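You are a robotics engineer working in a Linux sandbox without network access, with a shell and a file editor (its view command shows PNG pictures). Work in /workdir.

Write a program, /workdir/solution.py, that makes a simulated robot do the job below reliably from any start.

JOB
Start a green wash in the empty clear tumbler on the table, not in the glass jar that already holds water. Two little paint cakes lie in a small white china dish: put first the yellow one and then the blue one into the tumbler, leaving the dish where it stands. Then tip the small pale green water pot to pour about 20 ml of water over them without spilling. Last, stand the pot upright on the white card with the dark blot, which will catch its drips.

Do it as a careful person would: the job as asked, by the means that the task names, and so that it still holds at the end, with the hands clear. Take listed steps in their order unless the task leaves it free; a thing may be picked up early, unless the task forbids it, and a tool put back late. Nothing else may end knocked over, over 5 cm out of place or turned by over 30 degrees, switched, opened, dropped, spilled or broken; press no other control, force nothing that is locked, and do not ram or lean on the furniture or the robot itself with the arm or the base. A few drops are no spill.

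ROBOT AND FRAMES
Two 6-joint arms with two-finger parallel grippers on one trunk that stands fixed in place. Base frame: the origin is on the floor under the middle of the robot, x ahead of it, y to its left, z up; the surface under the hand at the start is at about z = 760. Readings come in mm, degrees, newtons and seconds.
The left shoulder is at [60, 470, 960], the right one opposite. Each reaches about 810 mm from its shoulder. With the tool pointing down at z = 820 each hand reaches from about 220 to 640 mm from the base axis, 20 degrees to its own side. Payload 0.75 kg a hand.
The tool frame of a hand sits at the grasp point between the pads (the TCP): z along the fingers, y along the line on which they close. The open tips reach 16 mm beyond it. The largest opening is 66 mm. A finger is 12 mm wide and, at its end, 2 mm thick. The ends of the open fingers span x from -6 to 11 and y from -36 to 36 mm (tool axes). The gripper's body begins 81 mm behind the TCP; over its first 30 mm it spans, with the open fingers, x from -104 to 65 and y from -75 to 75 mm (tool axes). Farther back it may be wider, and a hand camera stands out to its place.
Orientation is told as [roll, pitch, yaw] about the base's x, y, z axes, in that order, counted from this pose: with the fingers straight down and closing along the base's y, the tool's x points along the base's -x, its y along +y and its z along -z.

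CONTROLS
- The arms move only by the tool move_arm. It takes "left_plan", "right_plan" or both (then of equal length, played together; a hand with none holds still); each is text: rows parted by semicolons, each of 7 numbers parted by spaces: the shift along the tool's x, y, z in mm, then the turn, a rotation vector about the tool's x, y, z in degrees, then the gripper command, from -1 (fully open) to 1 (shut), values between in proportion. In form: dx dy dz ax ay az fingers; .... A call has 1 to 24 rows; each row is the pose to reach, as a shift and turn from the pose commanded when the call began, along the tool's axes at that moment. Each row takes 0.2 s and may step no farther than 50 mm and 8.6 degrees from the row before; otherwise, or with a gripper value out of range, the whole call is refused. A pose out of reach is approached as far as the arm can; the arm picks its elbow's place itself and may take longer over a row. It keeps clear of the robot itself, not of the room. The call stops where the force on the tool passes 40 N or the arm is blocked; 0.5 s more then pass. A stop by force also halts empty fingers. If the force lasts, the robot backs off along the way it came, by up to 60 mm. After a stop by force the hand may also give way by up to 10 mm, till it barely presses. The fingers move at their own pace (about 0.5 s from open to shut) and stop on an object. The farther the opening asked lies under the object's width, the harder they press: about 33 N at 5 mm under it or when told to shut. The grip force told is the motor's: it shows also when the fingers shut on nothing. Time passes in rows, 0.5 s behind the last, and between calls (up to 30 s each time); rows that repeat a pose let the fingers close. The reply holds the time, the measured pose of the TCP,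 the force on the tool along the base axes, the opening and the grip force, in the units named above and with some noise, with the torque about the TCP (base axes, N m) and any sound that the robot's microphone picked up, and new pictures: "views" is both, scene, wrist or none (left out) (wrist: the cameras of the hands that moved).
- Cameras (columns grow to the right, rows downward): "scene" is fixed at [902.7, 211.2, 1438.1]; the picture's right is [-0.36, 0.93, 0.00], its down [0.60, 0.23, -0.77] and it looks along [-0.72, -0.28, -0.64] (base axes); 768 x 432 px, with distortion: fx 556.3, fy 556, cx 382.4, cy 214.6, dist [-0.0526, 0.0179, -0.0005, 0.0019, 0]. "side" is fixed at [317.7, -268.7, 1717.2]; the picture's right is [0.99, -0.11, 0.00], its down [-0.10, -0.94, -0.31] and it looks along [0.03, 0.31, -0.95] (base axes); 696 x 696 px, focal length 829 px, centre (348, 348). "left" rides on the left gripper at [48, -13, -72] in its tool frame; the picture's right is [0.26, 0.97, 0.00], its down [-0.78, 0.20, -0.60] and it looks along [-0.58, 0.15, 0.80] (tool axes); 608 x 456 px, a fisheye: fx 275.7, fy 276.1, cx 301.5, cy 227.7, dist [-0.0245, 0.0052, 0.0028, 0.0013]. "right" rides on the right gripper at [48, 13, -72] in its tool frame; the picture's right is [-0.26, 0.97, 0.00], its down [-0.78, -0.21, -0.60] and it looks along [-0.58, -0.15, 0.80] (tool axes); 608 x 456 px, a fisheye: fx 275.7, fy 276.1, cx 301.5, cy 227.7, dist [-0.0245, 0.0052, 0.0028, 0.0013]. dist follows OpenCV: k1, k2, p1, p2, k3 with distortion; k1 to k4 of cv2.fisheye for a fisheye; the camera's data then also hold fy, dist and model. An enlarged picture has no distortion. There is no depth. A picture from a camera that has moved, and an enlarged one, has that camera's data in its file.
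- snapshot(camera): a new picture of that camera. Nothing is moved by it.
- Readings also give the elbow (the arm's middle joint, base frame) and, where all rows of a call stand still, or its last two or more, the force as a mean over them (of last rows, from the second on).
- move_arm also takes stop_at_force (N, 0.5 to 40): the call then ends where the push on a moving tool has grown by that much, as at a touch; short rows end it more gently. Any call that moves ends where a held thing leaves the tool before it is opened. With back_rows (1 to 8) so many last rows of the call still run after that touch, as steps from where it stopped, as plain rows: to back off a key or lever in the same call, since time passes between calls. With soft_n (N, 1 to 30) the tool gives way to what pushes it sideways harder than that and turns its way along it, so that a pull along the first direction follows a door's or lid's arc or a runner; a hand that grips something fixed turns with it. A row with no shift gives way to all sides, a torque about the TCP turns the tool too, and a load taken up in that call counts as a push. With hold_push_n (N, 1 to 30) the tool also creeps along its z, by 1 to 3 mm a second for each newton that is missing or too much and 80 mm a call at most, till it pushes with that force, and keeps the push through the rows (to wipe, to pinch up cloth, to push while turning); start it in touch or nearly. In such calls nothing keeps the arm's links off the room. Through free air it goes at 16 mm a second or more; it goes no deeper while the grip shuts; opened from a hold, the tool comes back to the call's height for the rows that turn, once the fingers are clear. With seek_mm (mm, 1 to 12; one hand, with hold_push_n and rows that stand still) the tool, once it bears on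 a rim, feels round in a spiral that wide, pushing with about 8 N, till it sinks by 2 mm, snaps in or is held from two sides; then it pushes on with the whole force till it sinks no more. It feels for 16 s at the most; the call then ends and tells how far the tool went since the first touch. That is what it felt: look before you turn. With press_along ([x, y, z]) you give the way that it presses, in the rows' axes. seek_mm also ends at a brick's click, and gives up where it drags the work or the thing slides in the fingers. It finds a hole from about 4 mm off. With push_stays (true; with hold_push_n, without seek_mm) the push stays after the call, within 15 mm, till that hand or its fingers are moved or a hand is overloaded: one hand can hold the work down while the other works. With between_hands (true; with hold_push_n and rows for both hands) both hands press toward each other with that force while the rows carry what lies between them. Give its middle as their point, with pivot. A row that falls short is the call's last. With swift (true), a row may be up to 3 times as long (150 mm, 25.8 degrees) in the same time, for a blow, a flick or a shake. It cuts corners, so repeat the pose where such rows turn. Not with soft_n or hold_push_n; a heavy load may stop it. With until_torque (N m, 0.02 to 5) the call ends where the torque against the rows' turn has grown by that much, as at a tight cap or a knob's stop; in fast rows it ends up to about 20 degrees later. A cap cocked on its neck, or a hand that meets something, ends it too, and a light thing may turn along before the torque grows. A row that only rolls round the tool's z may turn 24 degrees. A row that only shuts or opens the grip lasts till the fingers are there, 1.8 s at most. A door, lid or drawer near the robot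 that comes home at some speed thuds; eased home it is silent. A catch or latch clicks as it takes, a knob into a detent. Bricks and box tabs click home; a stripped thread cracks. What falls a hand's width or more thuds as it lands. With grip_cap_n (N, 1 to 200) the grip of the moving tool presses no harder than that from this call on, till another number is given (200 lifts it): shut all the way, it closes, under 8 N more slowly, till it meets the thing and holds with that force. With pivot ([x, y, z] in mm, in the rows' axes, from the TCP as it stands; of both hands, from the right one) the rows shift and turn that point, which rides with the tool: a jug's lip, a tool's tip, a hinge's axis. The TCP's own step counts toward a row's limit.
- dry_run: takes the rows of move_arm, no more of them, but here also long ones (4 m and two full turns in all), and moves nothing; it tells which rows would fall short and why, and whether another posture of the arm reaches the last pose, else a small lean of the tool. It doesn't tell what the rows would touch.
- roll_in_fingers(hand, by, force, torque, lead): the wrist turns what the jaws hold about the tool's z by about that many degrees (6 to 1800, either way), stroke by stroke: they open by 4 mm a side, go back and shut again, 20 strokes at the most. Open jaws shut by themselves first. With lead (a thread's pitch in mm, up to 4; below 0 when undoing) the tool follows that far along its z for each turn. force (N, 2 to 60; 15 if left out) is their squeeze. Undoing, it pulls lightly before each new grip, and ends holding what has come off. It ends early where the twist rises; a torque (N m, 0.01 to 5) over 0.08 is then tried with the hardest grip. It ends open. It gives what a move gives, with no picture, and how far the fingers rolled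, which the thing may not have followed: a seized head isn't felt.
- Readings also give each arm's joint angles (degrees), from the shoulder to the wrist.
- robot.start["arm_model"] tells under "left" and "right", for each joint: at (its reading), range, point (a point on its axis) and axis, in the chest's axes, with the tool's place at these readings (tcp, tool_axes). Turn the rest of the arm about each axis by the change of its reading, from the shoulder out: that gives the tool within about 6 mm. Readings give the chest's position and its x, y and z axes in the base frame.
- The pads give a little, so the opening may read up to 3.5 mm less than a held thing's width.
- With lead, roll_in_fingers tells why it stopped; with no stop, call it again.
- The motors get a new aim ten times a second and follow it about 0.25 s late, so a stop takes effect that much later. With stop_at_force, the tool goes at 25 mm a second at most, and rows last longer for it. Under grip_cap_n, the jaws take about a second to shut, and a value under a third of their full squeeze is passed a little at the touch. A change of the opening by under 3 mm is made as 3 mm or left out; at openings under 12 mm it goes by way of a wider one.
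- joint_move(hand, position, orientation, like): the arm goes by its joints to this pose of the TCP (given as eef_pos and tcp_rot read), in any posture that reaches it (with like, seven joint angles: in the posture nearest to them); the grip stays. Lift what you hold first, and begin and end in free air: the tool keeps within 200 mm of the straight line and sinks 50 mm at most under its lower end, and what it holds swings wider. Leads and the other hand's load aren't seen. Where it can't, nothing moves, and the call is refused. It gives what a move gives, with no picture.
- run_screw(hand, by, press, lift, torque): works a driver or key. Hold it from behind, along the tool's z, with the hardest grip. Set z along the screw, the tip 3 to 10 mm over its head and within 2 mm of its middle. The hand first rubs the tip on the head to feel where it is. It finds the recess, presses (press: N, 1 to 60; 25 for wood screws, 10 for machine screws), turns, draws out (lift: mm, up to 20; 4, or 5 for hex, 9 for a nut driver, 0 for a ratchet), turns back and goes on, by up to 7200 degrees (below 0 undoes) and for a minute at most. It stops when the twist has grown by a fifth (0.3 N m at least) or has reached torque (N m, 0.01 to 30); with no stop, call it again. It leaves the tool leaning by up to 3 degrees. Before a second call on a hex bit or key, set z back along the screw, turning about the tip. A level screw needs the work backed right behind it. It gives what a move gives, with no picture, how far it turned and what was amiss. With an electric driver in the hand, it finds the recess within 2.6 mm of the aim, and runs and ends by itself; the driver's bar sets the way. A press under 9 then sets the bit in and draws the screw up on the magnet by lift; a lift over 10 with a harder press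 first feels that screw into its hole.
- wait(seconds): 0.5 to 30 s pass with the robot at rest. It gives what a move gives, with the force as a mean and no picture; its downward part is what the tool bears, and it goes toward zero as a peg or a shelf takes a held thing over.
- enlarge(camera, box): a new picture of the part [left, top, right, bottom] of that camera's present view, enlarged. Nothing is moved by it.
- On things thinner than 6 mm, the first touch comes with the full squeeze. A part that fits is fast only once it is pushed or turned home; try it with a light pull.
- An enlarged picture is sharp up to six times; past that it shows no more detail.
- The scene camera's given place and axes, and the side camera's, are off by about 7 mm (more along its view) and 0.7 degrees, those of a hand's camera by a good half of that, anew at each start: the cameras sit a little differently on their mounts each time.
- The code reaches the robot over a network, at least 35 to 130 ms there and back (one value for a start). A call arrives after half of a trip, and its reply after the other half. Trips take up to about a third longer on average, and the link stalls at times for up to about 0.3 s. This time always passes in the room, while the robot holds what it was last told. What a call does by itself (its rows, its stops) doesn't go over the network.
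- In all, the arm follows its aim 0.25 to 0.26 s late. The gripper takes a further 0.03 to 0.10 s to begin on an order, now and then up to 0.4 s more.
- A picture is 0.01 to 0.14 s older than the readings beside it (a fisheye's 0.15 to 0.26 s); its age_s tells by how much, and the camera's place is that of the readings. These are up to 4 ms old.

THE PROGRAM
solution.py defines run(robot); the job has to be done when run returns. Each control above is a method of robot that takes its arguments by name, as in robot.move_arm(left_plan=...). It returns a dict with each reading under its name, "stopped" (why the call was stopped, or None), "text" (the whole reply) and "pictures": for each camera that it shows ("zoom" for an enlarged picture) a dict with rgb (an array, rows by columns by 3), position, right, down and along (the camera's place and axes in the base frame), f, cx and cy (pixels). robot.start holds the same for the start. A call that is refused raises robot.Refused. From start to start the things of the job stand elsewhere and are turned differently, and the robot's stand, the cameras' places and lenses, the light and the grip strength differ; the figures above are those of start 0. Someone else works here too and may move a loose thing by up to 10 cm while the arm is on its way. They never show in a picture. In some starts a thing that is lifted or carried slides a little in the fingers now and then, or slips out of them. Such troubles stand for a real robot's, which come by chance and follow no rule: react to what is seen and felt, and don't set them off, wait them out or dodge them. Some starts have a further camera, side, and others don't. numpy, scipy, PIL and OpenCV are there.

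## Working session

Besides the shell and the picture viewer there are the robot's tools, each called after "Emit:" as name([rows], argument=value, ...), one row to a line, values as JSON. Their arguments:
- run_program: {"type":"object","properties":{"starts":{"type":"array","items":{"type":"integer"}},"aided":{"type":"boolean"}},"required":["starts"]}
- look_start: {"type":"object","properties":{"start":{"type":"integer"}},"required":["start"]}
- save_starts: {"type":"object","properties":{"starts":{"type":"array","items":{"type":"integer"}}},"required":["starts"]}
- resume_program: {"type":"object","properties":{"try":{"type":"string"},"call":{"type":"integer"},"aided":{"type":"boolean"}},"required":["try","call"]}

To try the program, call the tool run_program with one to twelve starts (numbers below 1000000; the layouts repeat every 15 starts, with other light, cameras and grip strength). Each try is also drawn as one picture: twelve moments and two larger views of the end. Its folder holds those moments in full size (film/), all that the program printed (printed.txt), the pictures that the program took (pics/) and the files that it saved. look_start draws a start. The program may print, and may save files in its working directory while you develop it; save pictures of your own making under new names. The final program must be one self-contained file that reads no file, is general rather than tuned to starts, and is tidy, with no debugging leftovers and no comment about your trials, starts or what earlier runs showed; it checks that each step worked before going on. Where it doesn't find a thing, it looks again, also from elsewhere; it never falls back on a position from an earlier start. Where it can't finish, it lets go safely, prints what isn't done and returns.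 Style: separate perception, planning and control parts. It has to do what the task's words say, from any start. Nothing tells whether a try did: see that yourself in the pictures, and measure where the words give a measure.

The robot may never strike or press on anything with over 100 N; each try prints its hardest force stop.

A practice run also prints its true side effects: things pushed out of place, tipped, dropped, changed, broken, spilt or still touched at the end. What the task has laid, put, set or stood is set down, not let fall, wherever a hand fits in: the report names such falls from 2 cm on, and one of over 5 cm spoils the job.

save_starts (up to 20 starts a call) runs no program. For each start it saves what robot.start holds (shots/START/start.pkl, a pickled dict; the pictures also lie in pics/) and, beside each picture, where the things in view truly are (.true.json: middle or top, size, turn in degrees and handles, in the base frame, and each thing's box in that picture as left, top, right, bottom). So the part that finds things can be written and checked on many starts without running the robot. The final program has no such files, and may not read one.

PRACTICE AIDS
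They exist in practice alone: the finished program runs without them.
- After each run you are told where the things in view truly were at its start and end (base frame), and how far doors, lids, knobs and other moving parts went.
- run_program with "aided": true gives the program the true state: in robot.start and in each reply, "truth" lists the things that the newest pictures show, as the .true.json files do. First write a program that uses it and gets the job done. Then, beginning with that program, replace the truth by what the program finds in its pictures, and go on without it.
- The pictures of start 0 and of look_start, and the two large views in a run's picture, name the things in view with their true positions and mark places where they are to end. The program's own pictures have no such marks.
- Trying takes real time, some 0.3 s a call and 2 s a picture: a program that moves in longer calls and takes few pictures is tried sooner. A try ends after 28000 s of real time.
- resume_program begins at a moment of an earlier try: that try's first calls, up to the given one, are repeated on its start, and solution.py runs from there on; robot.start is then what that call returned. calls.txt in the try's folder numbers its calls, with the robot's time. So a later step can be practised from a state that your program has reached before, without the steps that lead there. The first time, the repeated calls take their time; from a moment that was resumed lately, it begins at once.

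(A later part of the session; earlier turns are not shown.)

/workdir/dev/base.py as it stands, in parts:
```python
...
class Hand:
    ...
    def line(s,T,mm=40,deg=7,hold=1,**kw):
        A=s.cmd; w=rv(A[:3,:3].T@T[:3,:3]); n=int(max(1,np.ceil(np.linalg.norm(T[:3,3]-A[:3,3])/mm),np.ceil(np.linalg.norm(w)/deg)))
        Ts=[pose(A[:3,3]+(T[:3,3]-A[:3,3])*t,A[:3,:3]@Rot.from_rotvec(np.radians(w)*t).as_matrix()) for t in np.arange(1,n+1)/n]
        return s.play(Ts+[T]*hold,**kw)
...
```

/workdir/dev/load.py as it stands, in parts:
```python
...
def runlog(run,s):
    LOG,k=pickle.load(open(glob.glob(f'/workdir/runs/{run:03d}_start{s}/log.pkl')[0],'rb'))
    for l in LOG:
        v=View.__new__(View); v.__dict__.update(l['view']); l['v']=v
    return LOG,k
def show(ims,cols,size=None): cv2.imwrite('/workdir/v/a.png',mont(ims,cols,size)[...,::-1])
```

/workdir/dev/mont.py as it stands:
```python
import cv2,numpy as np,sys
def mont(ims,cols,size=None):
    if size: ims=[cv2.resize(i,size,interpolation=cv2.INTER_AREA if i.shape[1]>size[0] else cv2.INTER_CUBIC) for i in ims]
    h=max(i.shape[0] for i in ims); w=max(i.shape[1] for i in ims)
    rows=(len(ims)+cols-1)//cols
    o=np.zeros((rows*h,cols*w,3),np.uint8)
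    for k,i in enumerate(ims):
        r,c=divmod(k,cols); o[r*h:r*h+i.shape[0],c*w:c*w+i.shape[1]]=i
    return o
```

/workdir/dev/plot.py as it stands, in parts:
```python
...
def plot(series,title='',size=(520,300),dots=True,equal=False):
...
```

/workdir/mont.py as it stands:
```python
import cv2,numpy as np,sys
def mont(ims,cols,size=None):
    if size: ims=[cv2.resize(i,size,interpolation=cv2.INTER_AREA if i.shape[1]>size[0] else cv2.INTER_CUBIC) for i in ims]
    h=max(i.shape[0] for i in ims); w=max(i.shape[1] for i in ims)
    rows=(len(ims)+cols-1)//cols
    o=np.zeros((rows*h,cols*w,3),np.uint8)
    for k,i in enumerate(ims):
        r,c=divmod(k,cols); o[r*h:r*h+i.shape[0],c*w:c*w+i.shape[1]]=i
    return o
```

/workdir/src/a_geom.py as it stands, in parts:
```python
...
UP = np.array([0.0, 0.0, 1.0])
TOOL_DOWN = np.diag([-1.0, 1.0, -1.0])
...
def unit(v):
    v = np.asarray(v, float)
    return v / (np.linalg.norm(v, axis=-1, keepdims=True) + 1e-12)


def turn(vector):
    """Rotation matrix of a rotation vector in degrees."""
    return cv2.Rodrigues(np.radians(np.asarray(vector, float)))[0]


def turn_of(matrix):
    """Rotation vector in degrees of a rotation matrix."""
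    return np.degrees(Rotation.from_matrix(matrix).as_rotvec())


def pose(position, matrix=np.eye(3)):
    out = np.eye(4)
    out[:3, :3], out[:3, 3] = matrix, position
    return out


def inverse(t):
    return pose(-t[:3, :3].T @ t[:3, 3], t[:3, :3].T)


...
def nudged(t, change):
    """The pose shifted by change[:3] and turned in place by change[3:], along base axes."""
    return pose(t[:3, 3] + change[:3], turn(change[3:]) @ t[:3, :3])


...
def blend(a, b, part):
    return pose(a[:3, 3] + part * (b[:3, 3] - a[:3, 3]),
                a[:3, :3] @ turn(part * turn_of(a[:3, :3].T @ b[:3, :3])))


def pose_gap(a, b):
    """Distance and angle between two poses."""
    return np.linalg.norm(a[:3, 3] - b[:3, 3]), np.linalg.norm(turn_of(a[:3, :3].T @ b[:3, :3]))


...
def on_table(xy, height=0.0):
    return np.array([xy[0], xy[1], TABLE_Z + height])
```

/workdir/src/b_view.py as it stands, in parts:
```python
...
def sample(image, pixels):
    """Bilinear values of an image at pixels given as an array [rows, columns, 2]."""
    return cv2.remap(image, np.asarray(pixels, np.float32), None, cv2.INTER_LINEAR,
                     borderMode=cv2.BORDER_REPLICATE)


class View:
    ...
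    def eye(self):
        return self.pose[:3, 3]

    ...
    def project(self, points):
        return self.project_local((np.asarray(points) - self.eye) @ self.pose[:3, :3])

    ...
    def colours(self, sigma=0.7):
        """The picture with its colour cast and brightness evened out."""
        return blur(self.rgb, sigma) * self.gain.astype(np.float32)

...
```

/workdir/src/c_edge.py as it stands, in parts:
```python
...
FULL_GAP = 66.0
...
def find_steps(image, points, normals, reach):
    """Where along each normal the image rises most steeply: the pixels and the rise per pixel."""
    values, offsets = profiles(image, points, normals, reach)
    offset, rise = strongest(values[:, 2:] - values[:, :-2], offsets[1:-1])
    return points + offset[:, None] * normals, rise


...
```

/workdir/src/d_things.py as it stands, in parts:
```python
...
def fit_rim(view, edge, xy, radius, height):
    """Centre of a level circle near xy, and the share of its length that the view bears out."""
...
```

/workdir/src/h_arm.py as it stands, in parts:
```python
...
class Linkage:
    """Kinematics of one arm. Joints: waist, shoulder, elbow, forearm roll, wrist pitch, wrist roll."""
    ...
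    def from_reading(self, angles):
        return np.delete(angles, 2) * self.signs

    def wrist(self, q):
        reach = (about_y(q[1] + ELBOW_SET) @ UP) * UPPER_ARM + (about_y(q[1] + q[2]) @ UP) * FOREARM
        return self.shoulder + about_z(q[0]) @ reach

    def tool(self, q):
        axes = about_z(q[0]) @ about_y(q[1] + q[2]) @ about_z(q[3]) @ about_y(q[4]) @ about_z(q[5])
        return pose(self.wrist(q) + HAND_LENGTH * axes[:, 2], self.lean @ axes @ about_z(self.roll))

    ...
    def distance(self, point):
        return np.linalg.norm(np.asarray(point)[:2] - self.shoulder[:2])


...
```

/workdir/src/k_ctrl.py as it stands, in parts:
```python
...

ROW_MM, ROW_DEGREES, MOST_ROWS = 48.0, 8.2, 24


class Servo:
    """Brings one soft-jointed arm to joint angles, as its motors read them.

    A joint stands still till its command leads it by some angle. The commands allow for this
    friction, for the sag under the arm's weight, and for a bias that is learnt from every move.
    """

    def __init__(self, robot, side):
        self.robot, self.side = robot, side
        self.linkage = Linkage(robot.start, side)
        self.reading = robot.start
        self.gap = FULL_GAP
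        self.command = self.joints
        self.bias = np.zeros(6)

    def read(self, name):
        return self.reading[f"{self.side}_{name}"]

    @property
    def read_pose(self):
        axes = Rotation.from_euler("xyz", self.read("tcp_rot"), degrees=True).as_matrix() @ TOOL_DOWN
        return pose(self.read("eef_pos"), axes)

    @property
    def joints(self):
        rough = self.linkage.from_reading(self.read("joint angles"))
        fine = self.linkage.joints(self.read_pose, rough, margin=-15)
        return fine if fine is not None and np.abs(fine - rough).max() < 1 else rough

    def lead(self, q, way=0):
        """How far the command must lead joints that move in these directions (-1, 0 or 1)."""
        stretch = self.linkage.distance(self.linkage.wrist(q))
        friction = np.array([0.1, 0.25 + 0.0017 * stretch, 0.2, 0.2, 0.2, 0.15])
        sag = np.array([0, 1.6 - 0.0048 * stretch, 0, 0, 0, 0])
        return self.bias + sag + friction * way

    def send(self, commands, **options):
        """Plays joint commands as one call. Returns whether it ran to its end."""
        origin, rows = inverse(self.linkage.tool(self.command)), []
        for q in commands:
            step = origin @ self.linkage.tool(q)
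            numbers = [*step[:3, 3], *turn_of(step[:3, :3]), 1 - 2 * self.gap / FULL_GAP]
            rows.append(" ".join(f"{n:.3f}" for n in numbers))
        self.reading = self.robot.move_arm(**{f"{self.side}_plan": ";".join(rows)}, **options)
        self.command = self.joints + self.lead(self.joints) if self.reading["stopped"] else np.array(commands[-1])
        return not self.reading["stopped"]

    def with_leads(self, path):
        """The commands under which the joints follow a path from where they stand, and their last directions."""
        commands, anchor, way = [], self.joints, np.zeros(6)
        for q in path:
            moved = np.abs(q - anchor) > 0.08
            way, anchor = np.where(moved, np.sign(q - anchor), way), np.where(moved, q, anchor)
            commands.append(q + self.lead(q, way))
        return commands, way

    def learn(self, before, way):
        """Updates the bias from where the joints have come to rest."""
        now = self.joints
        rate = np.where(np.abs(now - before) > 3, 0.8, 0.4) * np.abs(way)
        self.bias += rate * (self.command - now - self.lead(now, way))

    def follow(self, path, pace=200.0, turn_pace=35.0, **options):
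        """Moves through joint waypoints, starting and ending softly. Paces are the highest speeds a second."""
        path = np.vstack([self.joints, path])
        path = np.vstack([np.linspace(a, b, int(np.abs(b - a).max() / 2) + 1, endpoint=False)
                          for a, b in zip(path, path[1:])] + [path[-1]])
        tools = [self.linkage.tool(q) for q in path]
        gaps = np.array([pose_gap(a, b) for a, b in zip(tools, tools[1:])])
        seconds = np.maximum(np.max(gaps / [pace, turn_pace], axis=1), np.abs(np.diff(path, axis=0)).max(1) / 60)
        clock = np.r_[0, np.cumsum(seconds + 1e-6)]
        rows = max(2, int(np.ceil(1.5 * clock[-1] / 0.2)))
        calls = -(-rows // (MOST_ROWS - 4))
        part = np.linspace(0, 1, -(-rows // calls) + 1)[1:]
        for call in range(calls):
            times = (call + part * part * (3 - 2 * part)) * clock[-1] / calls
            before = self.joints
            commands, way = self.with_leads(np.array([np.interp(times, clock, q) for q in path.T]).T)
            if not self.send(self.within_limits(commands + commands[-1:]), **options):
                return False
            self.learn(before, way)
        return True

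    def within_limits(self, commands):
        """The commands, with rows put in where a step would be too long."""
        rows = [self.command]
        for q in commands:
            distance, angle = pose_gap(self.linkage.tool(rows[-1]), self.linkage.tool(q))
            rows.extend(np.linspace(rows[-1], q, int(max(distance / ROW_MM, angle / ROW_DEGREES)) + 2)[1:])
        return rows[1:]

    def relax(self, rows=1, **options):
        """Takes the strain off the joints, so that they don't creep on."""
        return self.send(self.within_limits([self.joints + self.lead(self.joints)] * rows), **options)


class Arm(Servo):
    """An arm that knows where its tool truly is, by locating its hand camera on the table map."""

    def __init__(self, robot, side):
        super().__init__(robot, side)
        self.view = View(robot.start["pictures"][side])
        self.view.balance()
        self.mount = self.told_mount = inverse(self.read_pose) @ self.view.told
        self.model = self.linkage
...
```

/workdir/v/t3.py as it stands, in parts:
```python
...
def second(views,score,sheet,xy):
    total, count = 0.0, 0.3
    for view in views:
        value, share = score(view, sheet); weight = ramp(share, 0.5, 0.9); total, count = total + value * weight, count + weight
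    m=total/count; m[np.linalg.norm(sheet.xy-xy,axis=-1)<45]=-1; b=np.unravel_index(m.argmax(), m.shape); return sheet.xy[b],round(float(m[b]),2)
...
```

Emit:
run_program(starts=[0,7])

```text
start 0: the program ran to its end; ended at 225 s after 126 calls; force stops 0; side effects: none; picture: runs/013_start0/film.png
truly, at the start (base frame, mm): lemon yellow cake middle [420.0, 201.0, 768.0], turned -90.0 degrees; spare rinsing glass middle [483.0, -3.0, 806.0], turned 97.0 degrees; cobalt blue cake middle [430.0, 190.0, 776.0], turned -92.0 degrees; celadon water pot middle [471.0, -132.0, 787.0], turned 164.0 degrees; blotted card middle [375.0, -214.0, 761.0], turned 96.0 degrees; china tinting dish middle [425.0, 200.0, 772.0], turned -90.0 degrees
truly, at the end (base frame, mm): lemon yellow cake middle [420.0, 201.0, 768.0], turned -90.0 degrees; spare rinsing glass middle [483.0, -3.0, 806.0], turned 97.0 degrees; cobalt blue cake middle [430.0, 190.0, 776.0], turned -92.0 degrees; celadon water pot middle [471.0, -132.0, 787.0], turned 164.0 degrees; blotted card middle [375.0, -214.0, 761.0], turned 96.0 degrees; embosser lever middle [617.0, -410.0, 969.0], turned to -0.0 degrees (shut 0.0, open 50.0); trial card middle [607.0, -135.0, 761.0], turned -94.0 degrees; small presentation card middle [697.0, -260.0, 761.0], turned -84.0 degrees; embossing die middle [682.0, -410.0, 817.0], slid to 0.0 (shut 0.0, open 12.0); seal paste lid middle [777.0, -180.0, 783.0], turned -90.0 degrees; pot of red seal paste middle [777.0, -180.0, 772.0], turned -90.0 degrees; soapstone seal middle [762.0, -110.0, 794.0], turned -82.0 degrees; slate inkstone middle [692.0, 15.0, 770.0], turned -90.0 degrees; china tinting dish middle [425.0, 200.0, 772.0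], turned -90.0 degrees; watercolour block middle [582.0, 535.0, 765.0], turned -87.0 degrees
truly, parts that move: right ribbon tab turns from 0 (shut) to 50 (open) degrees: -1 at the start, -1 to -1 on the way, -1 at the end; embosser lever turns from 0 (shut) to 50 (open) degrees: -0 at the start, -0 to -0 on the way, -0 at the end; embossing die slides from 0 (shut) to 12 (open) mm: 0 at the start, 0 to 0 on the way, 0 at the end; brass hook turns from 0 (shut) to 80 (open) degrees: -0 at the start, -0 to -0 on the way, -0 at the end
{'dish': array([422., 196.]), 'tumbler': array([481.,  -5.]), 'pot': array([ 467., -134.]), 'card': array([ 373., -209.])}
dish True dish True dish True tumbler True tumbler True pot True pot True pot True pot True

start 7: the program ran to its end; ended at 225 s after 125 calls; force stops 0; side effects: none; picture: runs/013_start7/film.png
truly, at the start (base frame, mm): lemon yellow cake middle [420.0, 201.0, 768.0], turned -90.0 degrees; spare rinsing glass middle [484.0, 50.0, 806.0], turned -140.0 degrees; cobalt blue cake middle [430.0, 190.0, 776.0], turned -92.0 degrees; celadon water pot middle [489.0, -167.0, 787.0], turned -155.0 degrees; blotted card middle [320.0, -171.0, 761.0], turned -129.0 degrees; china tinting dish middle [425.0, 200.0, 772.0], turned -90.0 degrees; trial card middle [600.0, -135.0, 761.0], turned -94.0 degrees; quill pen middle [584.0, 239.0, 763.0], turned -91.0 degrees; embosser lever middle [617.0, -410.0, 969.0], turned to -0.0 degrees (shut 0.0, open 50.0); brown pencil stub middle [596.0, 233.0, 762.0], turned -92.0 degrees; fine red brush middle [609.0, 239.0, 761.0], turned -91.0 degrees; dip pen middle [625.0, 228.0, 764.0], turned -90.0 degrees
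truly, at the end (base frame, mm): lemon yellow cake middle [420.0, 201.0, 768.0], turned -90.0 degrees; spare rinsing glass middle [484.0, 50.0, 806.0], turned -140.0 degrees; cobalt blue cake middle [430.0, 190.0, 776.0], turned -92.0 degrees; celadon water pot middle [489.0, -167.0, 787.0], turned -155.0 degrees; blotted card middle [320.0, -171.0, 761.0], turned -129.0 degrees; embosser lever middle [617.0, -410.0, 969.0], turned to -0.0 degrees (shut 0.0, open 50.0); trial card middle [600.0, -135.0, 761.0], turned -94.0 degrees; small presentation card middle [690.0, -260.0, 761.0], turned -84.0 degrees; embossing die middle [682.0, -410.0, 817.0], slid to 0.0 (shut 0.0, open 12.0); seal paste lid middle [770.0, -180.0, 783.0], turned -90.0 degrees; pot of red seal paste middle [770.0, -180.0, 772.0], turned -90.0 degrees; soapstone seal middle [755.0, -110.0, 794.0], turned -82.0 degrees; slate inkstone middle [685.0, 15.0, 770.0], turned -90.0 degrees; china tinting dish middle [425.0, 200.0, 772.0], turned -90.0 degrees; watercolour block middle [582.0, 535.0, 765.0], turned -87.0 degrees
truly, parts that move: embosser lever turns from 0 (shut) to 50 (open) degrees: -0 at the start, -0 to -0 on the way, -0 at the end; right ribbon tab turns from 0 (shut) to 50 (open) degrees: -1 at the start, -1 to -1 on the way, -1 at the end; embossing die slides from 0 (shut) to 12 (open) mm: 0 at the start, 0 to 0 on the way, 0 at the end
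{'dish': array([428., 201.]), 'tumbler': array([488.,  53.]), 'pot': array([ 490., -164.]), 'card': array([ 321., -170.])}
dish True dish True dish True tumbler True tumbler True pot True pot True pot True pot True
```

```bash
cd /workdir; cat > v/p2.py <<'E'
exec(open('/workdir/dev/load.py').read())
ims=[]
for s in(0,7):
    L,k=runlog(13,s); M=[m for m in k['moves'] if m['side']=='right']
    for j in range(6):
        S=[[],[],[]]
        for i,m in enumerate(M):
            path=np.r_[m['c0'][j],m['cmds'][:,j]]; d=np.diff(path); d=d[np.abs(d)>0.02]; mv=m['after'][j]-m['before'][j]
            w=0 if not len(d) or abs(mv)<0.06 else np.sign(d[-1])
            S[[2,0,1][int(w)]].append((i,path[-1]-m['after'][j]))
        if s==0 or j in(1,2): ims.append(plot([(*np.array(x).T,'.') for x in S if x],f'start{s} j{j} red + green - blue still',(640,250)))
show(ims,2)
E
python v/p2.py
```

```text
(no output)
```

View /workdir/v/a.png

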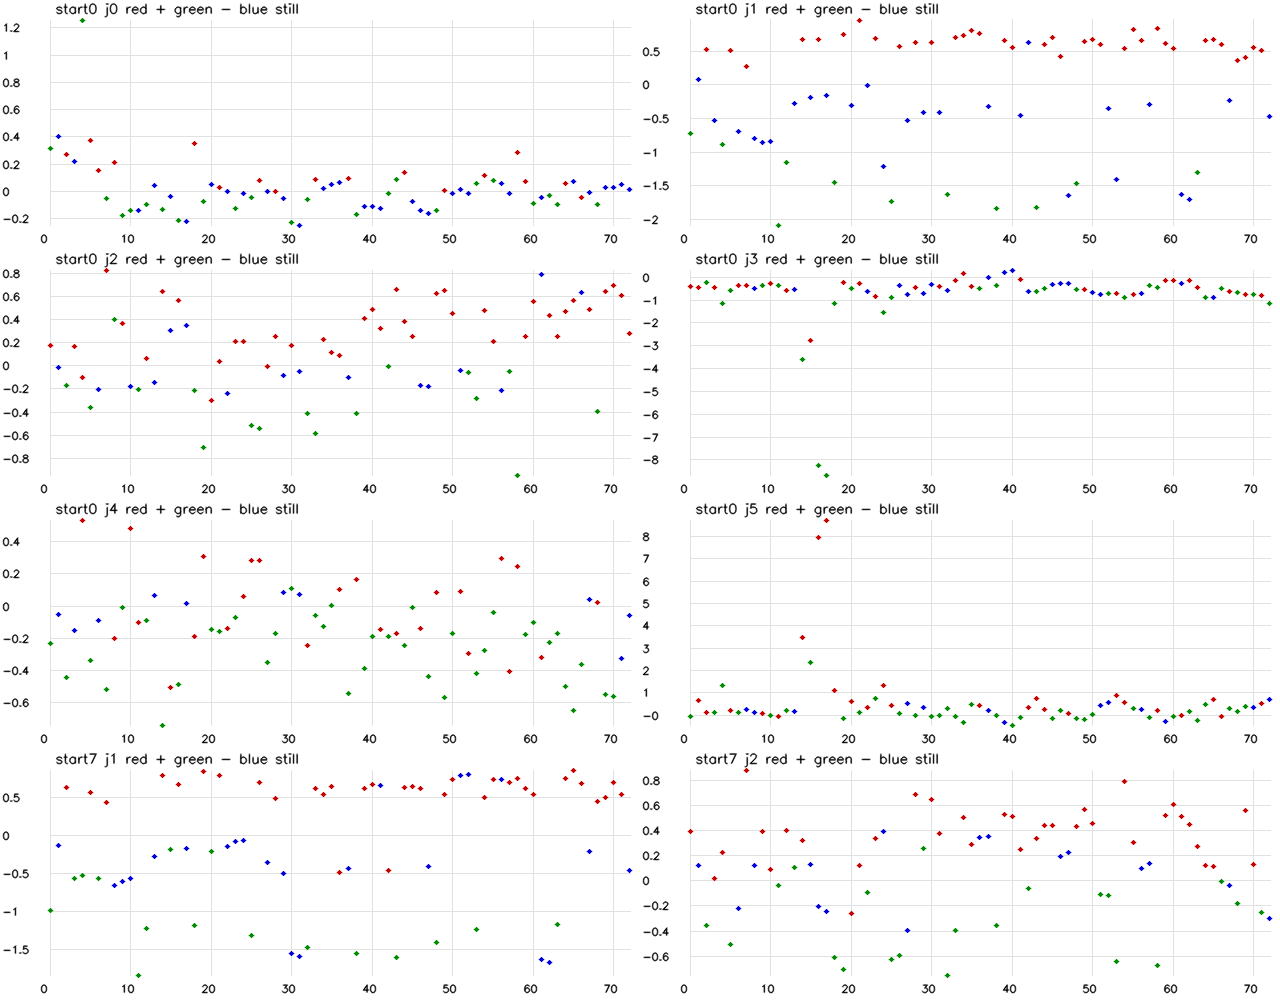

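```bash
cd /workdir; cat > v/p2.py <<'E'
exec(open('/workdir/dev/load.py').read())
st=pickle.load(open('shots/0/start.pkl','rb'))
rows=[]
for s in(0,7):
  L,k=runlog(13,s)
  for side in('left','right'):
    K=Linkage(st,side)
    for m in k['moves']:
        if m['side']!=side or abs(m['after'][4])<20: continue
        w=np.zeros(6)
        for j in range(6):
            path=np.r_[m['c0'][j],m['cmds'][:,j]]; d=np.diff(path); d=d[np.abs(d)>0.02]; mv=m['after'][j]-m['before'][j]
            w[j]=0 if not len(d) or abs(mv)<0.06 else np.sign(d[-1])
        rows.append((s,side,w,m['cmds'][-1]-m['after'],m['after']-m['before'],K.distance(K.wrist(m['after'])),m['after'],len(m['cmds']),np.abs(m['cmds'][-1]-m['cmds'][max(-4,-len(m['cmds']))])))
W=np.array([r[2] for r in rows]);Ld=np.array([r[3] for r in rows]);Mv=np.array([r[4] for r in rows]);Rr=np.array([r[5] for r in rows]);Q=np.array([r[6] for r in rows]);V=np.array([r[8] for r in rows])
G=np.array([[r[0]==s and r[1]==h for s in(0,7) for h in('left','right')] for r in rows],float)
res=np.full(Ld.shape,np.nan)
for j in range(6):
    ok=W[:,j]!=0; big=np.minimum(np.abs(Mv[:,j]),2)/2; x=(Rr-450)/100
    A=np.c_[G,W[:,j],W[:,j]*big,x,x*W[:,j],W[:,j]*np.minimum(V[:,j],5)]
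    f=least_squares(lambda c:(A@c-Ld[:,j])[ok],np.zeros(A.shape[1]),loss='cauchy',f_scale=.25); res[ok,j]=-f.fun
    print(j,ok.sum(),'bias',f.x[:4],'w,wbig,r,rw,wv',f.x[4:],'mad %.2f'%(1.48*np.median(np.abs(f.fun))))
import numpy.ma as ma
print(ma.corrcoef(ma.masked_invalid(np.clip(res,-.6,.6)).T).data)
for j in range(6):
    a,b=res[1:,j],res[:-1,j]; ok=np.isfinite(a+b)&(np.abs(Mv[1:,j])<1.5); print(j,'autocorr small',ok.sum(),np.corrcoef(np.clip(a[ok],-.6,.6),np.clip(b[ok],-.6,.6))[0,1].round(2))
E
python v/p2.py
```

```text
0 98 bias [-0.17  0.03 -0.08  0.07] w,wbig,r,rw,wv [ 0.11  0.19  0.    0.1  -0.1 ] mad 0.13
1 134 bias [-0.53 -0.51 -0.51 -0.47] w,wbig,r,rw,wv [ 1.09 -0.02 -0.25  0.17  0.02] mad 0.12
2 161 bias [ 0.01  0.08 -0.01  0.06] w,wbig,r,rw,wv [0.1  0.25 0.1  0.07 0.05] mad 0.24
3 154 bias [ 0.5  -0.49  0.34 -0.29] w,wbig,r,rw,wv [ 0.08 -0.   -0.03 -0.04 -0.01] mad 0.23
4 172 bias [-0.16 -0.14 -0.1  -0.11] w,wbig,r,rw,wv [ 0.08 -0.05 -0.09 -0.04  0.05] mad 0.20
5 157 bias [-0.32  0.19 -0.25  0.23] w,wbig,r,rw,wv [ 0.11 -0.13 -0.02  0.05  0.05] mad 0.24
[[ 1.    0.08 -0.07 -0.39 -0.09  0.54]
 [ 0.08  1.   -0.47 -0.03  0.22  0.05]
 [-0.07 -0.47  1.   -0.08 -0.57  0.08]
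 [-0.39 -0.03 -0.08  1.    0.06 -0.84]
 [-0.09  0.22 -0.57  0.06  1.   -0.08]
 [ 0.54  0.05  0.08 -0.84 -0.08  1.  ]]
0 autocorr small 26 -0.22
1 autocorr small 40 0.05
2 autocorr small 57 0.49
3 autocorr small 107 0.45
4 autocorr small 65 0.17
5 autocorr small 99 0.25
```

```bash
cd /workdir; cat >> v/p2.py <<'E'
print('---')
Ks={h:Linkage(st,h) for h in('left','right')}
use=[r for r in rows if r[2][1]!=0]
def resid(x):
    out=[]
    for r in use:
        s,h,w,ld,mv,rad,q=r[:7]; K=Ks[h]; X=(rad-450)/100; big=np.minimum(np.abs(mv),2)/2
        lead=w*(x[0:6]+x[6:12]*big); lead[1]+=x[12]+x[13]*X+x[14]*X*w[1]; lead[2]+=x[15]; lead[4]+=x[16]
        g=[s==a and h==b for a in(0,7) for b in('left','right')].index(True); E=x[17+6*g:23+6*g]
        A=K.tool(q+ld-lead); c=np.array([400,0,900.]); A=pose(c+E[:3]+turn(E[3:])@(A[:3,3]-c),turn(E[3:])@A[:3,:3]); B=K.tool(q)
        out.append(np.r_[A[:3,3]-B[:3,3],5*turn_of(A[:3,:3]@B[:3,:3].T)])
    return np.r_[np.ravel(out),x*.3]
f=least_squares(resid,np.zeros(41),loss='cauchy',f_scale=1.5,max_nfev=15); R=f.fun[:-41].reshape(-1,6)
print('fric',f.x[:6],'big',f.x[6:12],'sh',f.x[12:15],f.x[15:17]); print(f.x[17:].reshape(4,6)); print(len(R),'mad',1.48*np.median(np.abs(R),0)/[1,1,1,5,5,5],'p90',np.percentile(np.abs(R),90,axis=0)/[1,1,1,5,5,5])
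dn=np.array([r[2][1]>0 for r in use]); print('down',1.48*np.median(np.abs(R[dn]),0)[:3],'up',1.48*np.median(np.abs(R[~dn]),0)[:3])
E
python v/p2.py | sed -n '/---/,$p'
```

```text
---
fric [0.09 1.07 0.45 0.09 0.12 0.09] big [ 0.06  0.05  0.02 -0.04  0.08 -0.04] sh [-1.19 -0.3   0.14] [-0.22 -0.12]
[[ 0.6  -1.67  8.96 -0.83 -0.43 -0.01]
 [ 0.64  2.03  8.94  0.87 -0.45 -0.02]
 [ 1.25 -1.77  8.89 -0.77 -0.57  0.01]
 [ 0.89  1.73  9.13  0.78 -0.62  0.06]]
134 mad [0.68 0.81 0.92 0.14 0.17 0.15] p90 [1.35 1.27 2.25 0.28 0.35 0.24]
down [0.69 0.86 0.74] up [0.67 0.69 1.2 ]
```

```bash
cd /workdir; python - <<'E'
s=open('src/k_ctrl.py').read()
a=s.index("class Servo"); b=s.index("class Arm")
s=s[:a]+'''class Servo:
    """Brings one soft-jointed arm to joint angles, as its motors read them.

    A joint stands still till its command leads it by some angle. The commands allow for this
    friction, for the sag under the arm's weight, and for a bias that is learnt from every move.
    """

    def __init__(self, robot, side):
        self.robot, self.side = robot, side
        self.linkage = Linkage(robot.start, side)
        self.reading = robot.start
        self.gap = FULL_GAP
        self.bias = np.zeros(6)
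        self.command = self.command_for(self.joints)

    def read(self, name):
        return self.reading[f"{self.side}_{name}"]

    @property
    def read_pose(self):
        axes = Rotation.from_euler("xyz", self.read("tcp_rot"), degrees=True).as_matrix() @ TOOL_DOWN
        return pose(self.read("eef_pos"), axes)

    @property
    def joints(self):
        rough = self.linkage.from_reading(self.read("joint angles"))
        fine = self.linkage.joints(self.read_pose, rough, margin=-15)
        return fine if fine is not None and np.abs(fine - rough).max() < 1 else rough

    def command_for(self, q, way=0):
        """The commanded pose under which joints that move in these directions (-1, 0 or 1) come to q."""
        stretch = (self.linkage.distance(self.linkage.wrist(q)) - 450) / 100
        friction = np.array([0.12, 1.1 + 0.14 * stretch, 0.45, 0.07, 0.16, 0.07])
        sag = np.array([0, -1.19 - 0.3 * stretch, -0.22, 0, -0.12, 0])
        return nudged(self.linkage.tool(q + sag + friction * way), self.bias)

    def send(self, commands, **options):
        """Plays commanded poses as one call. Returns whether it ran to its end."""
        tools = [self.command]
        for tool in commands:
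            last = tools[-1]
            count = int(np.max(np.divide(pose_gap(last, tool), (ROW_MM, ROW_DEGREES)))) + 1
            tools += [blend(last, tool, k / count) for k in range(1, count + 1)]
        steps = [inverse(self.command) @ tool for tool in tools[1:]]
        rows = [[*step[:3, 3], *turn_of(step[:3, :3]), 1 - 2 * self.gap / FULL_GAP] for step in steps]
        plan = ";".join(" ".join(f"{n:.3f}" for n in row) for row in rows)
        self.reading = self.robot.move_arm(**{f"{self.side}_plan": plan}, **options)
        self.command = self.command_for(self.joints) if self.reading["stopped"] else tools[-1]
        return not self.reading["stopped"]

    def play(self, path, **options):
        """Plays joint angles, one set a row, and learns from where the arm comes to rest."""
        commands, anchor, way = [], self.joints, np.zeros(6)
        for q in path:
            moved = np.abs(q - anchor) > 0.06
            way, anchor = np.where(moved, np.sign(q - anchor), way), np.where(moved, q, anchor)
            commands.append(self.command_for(q, way))
        if not self.send(commands + commands[-1:], **options):
            return False
        wanted, reached = self.linkage.tool(path[-1]), self.read_pose
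        miss = np.r_[wanted[:3, 3] - reached[:3, 3], turn_of(wanted[:3, :3] @ reached[:3, :3].T)]
        self.bias += 0.5 * np.clip(miss, -LEARNT_MISS, LEARNT_MISS)
        return True

    def follow(self, path, pace=200.0, turn_pace=35.0, **options):
        """Moves through joint waypoints, starting and ending softly. Paces are the highest speeds a second."""
        path = np.vstack([self.joints, path])
        path = np.vstack([np.linspace(a, b, int(np.abs(b - a).max() / 2) + 1, endpoint=False)
                          for a, b in zip(path, path[1:])] + [path[-1]])
        tools = [self.linkage.tool(q) for q in path]
        gaps = np.array([pose_gap(a, b) for a, b in zip(tools, tools[1:])])
        seconds = np.maximum(np.max(gaps / [pace, turn_pace], axis=1), np.abs(np.diff(path, axis=0)).max(1) / 50)
        clock = np.r_[0, np.cumsum(seconds + 1e-6)]
        rows = max(2, int(np.ceil(1.5 * clock[-1] / ROW_SECONDS)))
        calls = -(-rows // MOST_ROWS)
        part = np.linspace(0, 1, -(-rows // calls) + 1)[1:]
        for call in range(calls):
            times = (call + part * part * (3 - 2 * part)) * clock[-1] / calls
            if not self.play(np.array([np.interp(times, clock, q) for q in path.T]).T, **options):
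                return False
        return True

    def relax(self, rows=1, **options):
        """Takes the strain off the joints, so that they don't creep on."""
        return self.send([self.command_for(self.joints)] * rows, **options)


'''+s[b:]
s=s.replace("ROW_MM, ROW_DEGREES, MOST_ROWS = 48.0, 8.2, 24\n","ROW_MM, ROW_DEGREES, ROW_SECONDS, MOST_ROWS = 49.0, 8.4, 0.2, 19\nLEARNT_MISS = np.array([4, 4, 4, 0.8, 0.8, 0.8])\n")
open('src/k_ctrl.py','w').write(s)
E
cat > v/t7.py <<'E'
exec(open('/workdir/dev/load.py').read())
L,k=runlog(13,0)
show([l['v'].rgb for l in L if l['tag'] in('dish','tumbler','pot')],3,(500,500))
E
python v/t7.py
```

```text
(no output)
```

View /workdir/v/a.png

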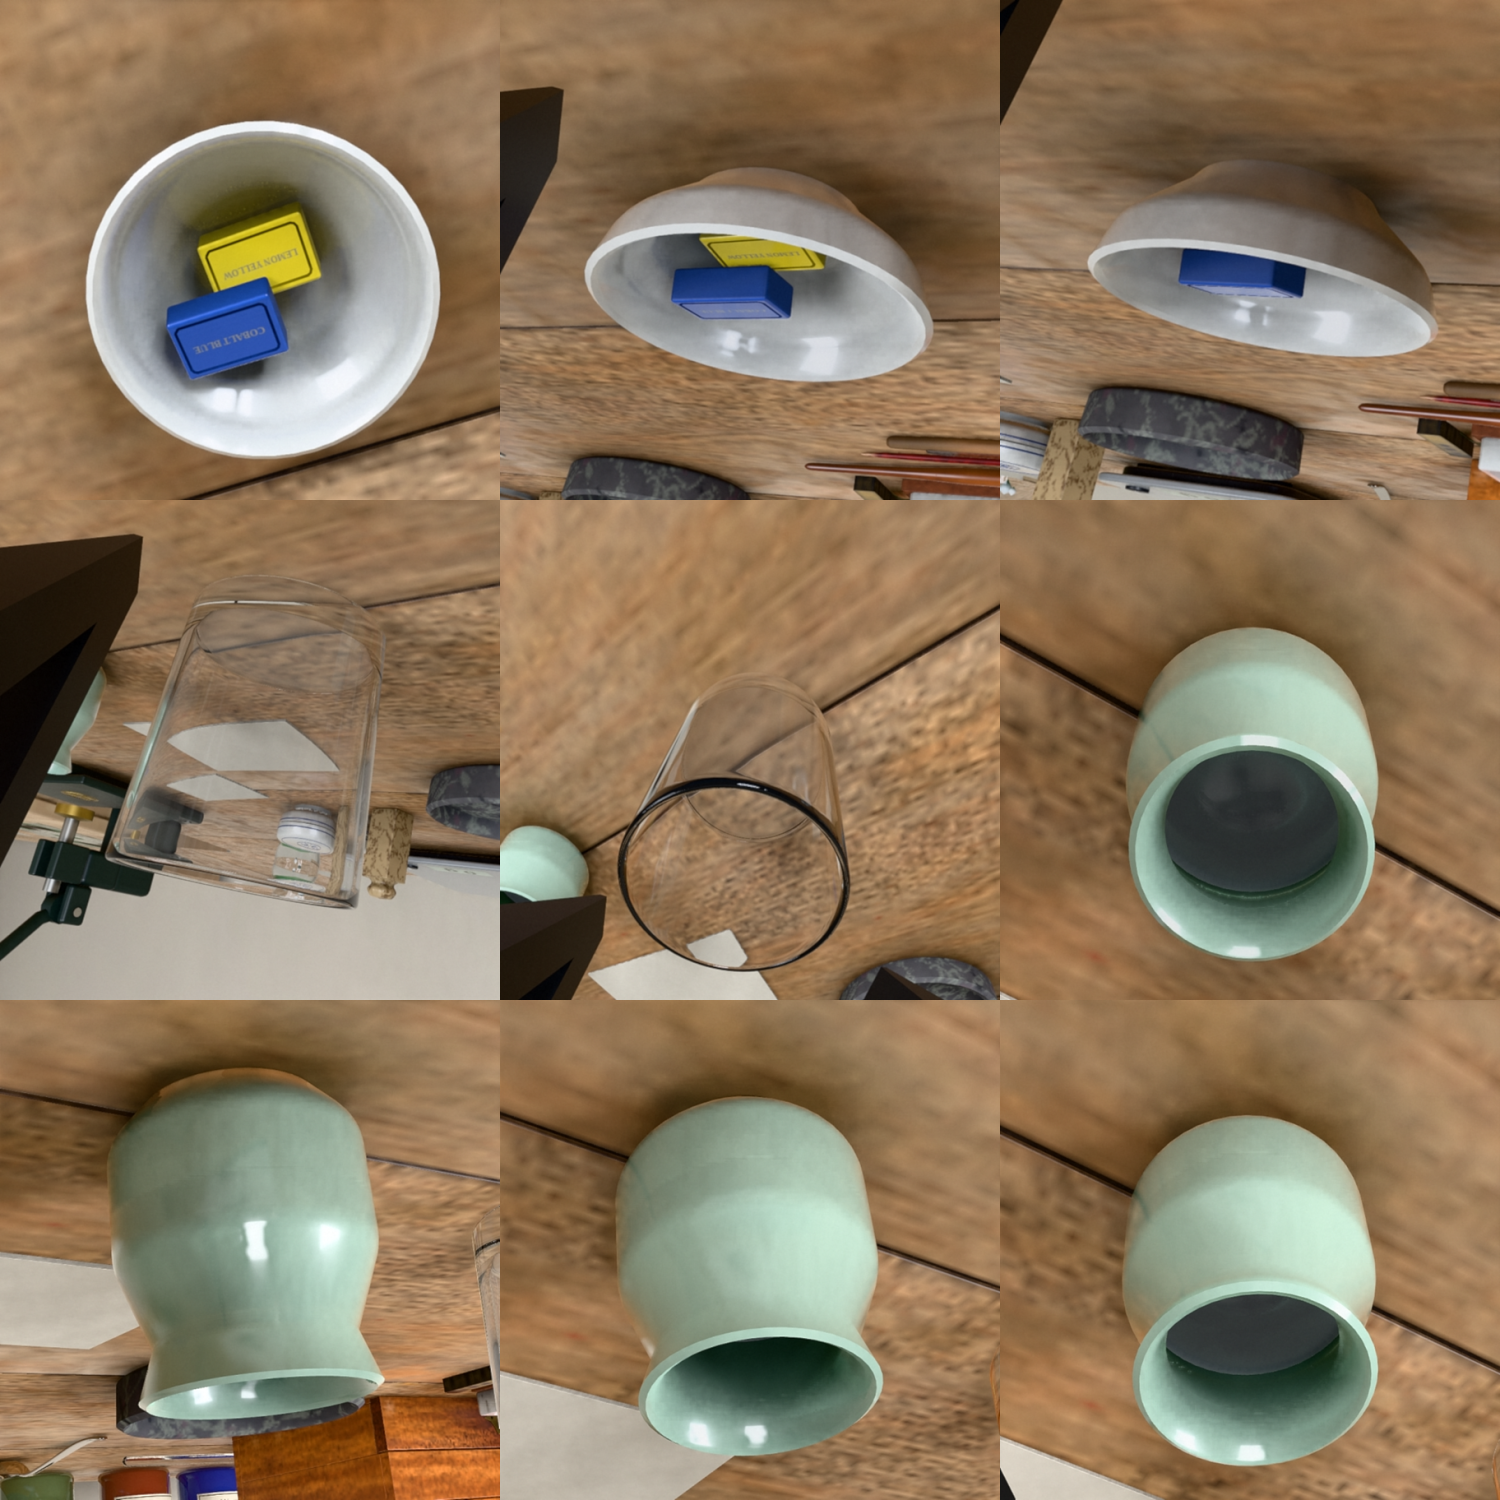

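```bash
cd /workdir; cat > v/t7.py <<'E'
exec(open('/workdir/dev/load.py').read())
L,k=runlog(13,0); Z=[l for l in L if l['tag'] in('dish','tumbler','pot')]
dish,_=fit_rim(Z[0]['v'],white_edge,k['at']['dish'],37,24.6); tum,_=fit_rim(Z[4]['v'],dark_line,k['at']['tumbler'],38.7,91)
def green_edge(view,pixels,normals,reach):
    c=view.colours(); f,r=find_steps(c[...,0]-1.25*c[...,1],pixels,normals,reach); return f,r>2
pot,sup=fit_rim(Z[5]['v'],green_edge,k['at']['pot'],19,54.5); print(dish,tum,pot,sup)
def rect(v,xy,W,H,sc):
    d=unit((on_table(xy)-v.eye)*[1,1,0]); side=np.cross(d,UP)
    # silhouette-consistent: pixel of the tangent point of the circle (r,z)
    r,z=np.meshgrid(np.arange(-W*sc,W*sc)/sc,np.arange(H*sc,-6*sc,-1)/sc); D=np.linalg.norm((on_table(xy)-v.eye)[:2])
    P=on_table(xy)+side*(r*np.sqrt(1-(r/D)**2))[...,None]-d*(r*r/D)[...,None]+UP*z[...,None]
    im=sample(v.rgb,v.project(P)).copy()
    for x in range(-W//5*5,W,5): cv2.line(im,((x+W)*sc,0),((x+W)*sc,im.shape[0]),(255,0,0) if x%10==0 else (90,90,255),1); 
    for y in range(0,H,5): cv2.line(im,(0,(H-y)*sc),(im.shape[1],(H-y)*sc),(255,0,0) if y%10==0 else (90,90,255),1); cv2.putText(im,str(y),(2,(H-y)*sc-2),0,.4,(255,255,0))
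    print('eye height',v.eye[2]-760,'dist',D)
    return im
show([rect(Z[6]['v'],pot,30,60,12),rect(Z[3]['v'],tum,45,98,8),rect(Z[2]['v'],dish,45,35,8)],2)
E
python v/t7.py
```

```text
[424.69 197.27] [480.87  -4.67] [ 469.48 -135.03] 0.4
eye height 79.95518286096365 dist 164.052808673486
eye height 101.08491065805708 dist 205.24997345095125
eye height 80.2447892804671 dist 215.4131819844175
```

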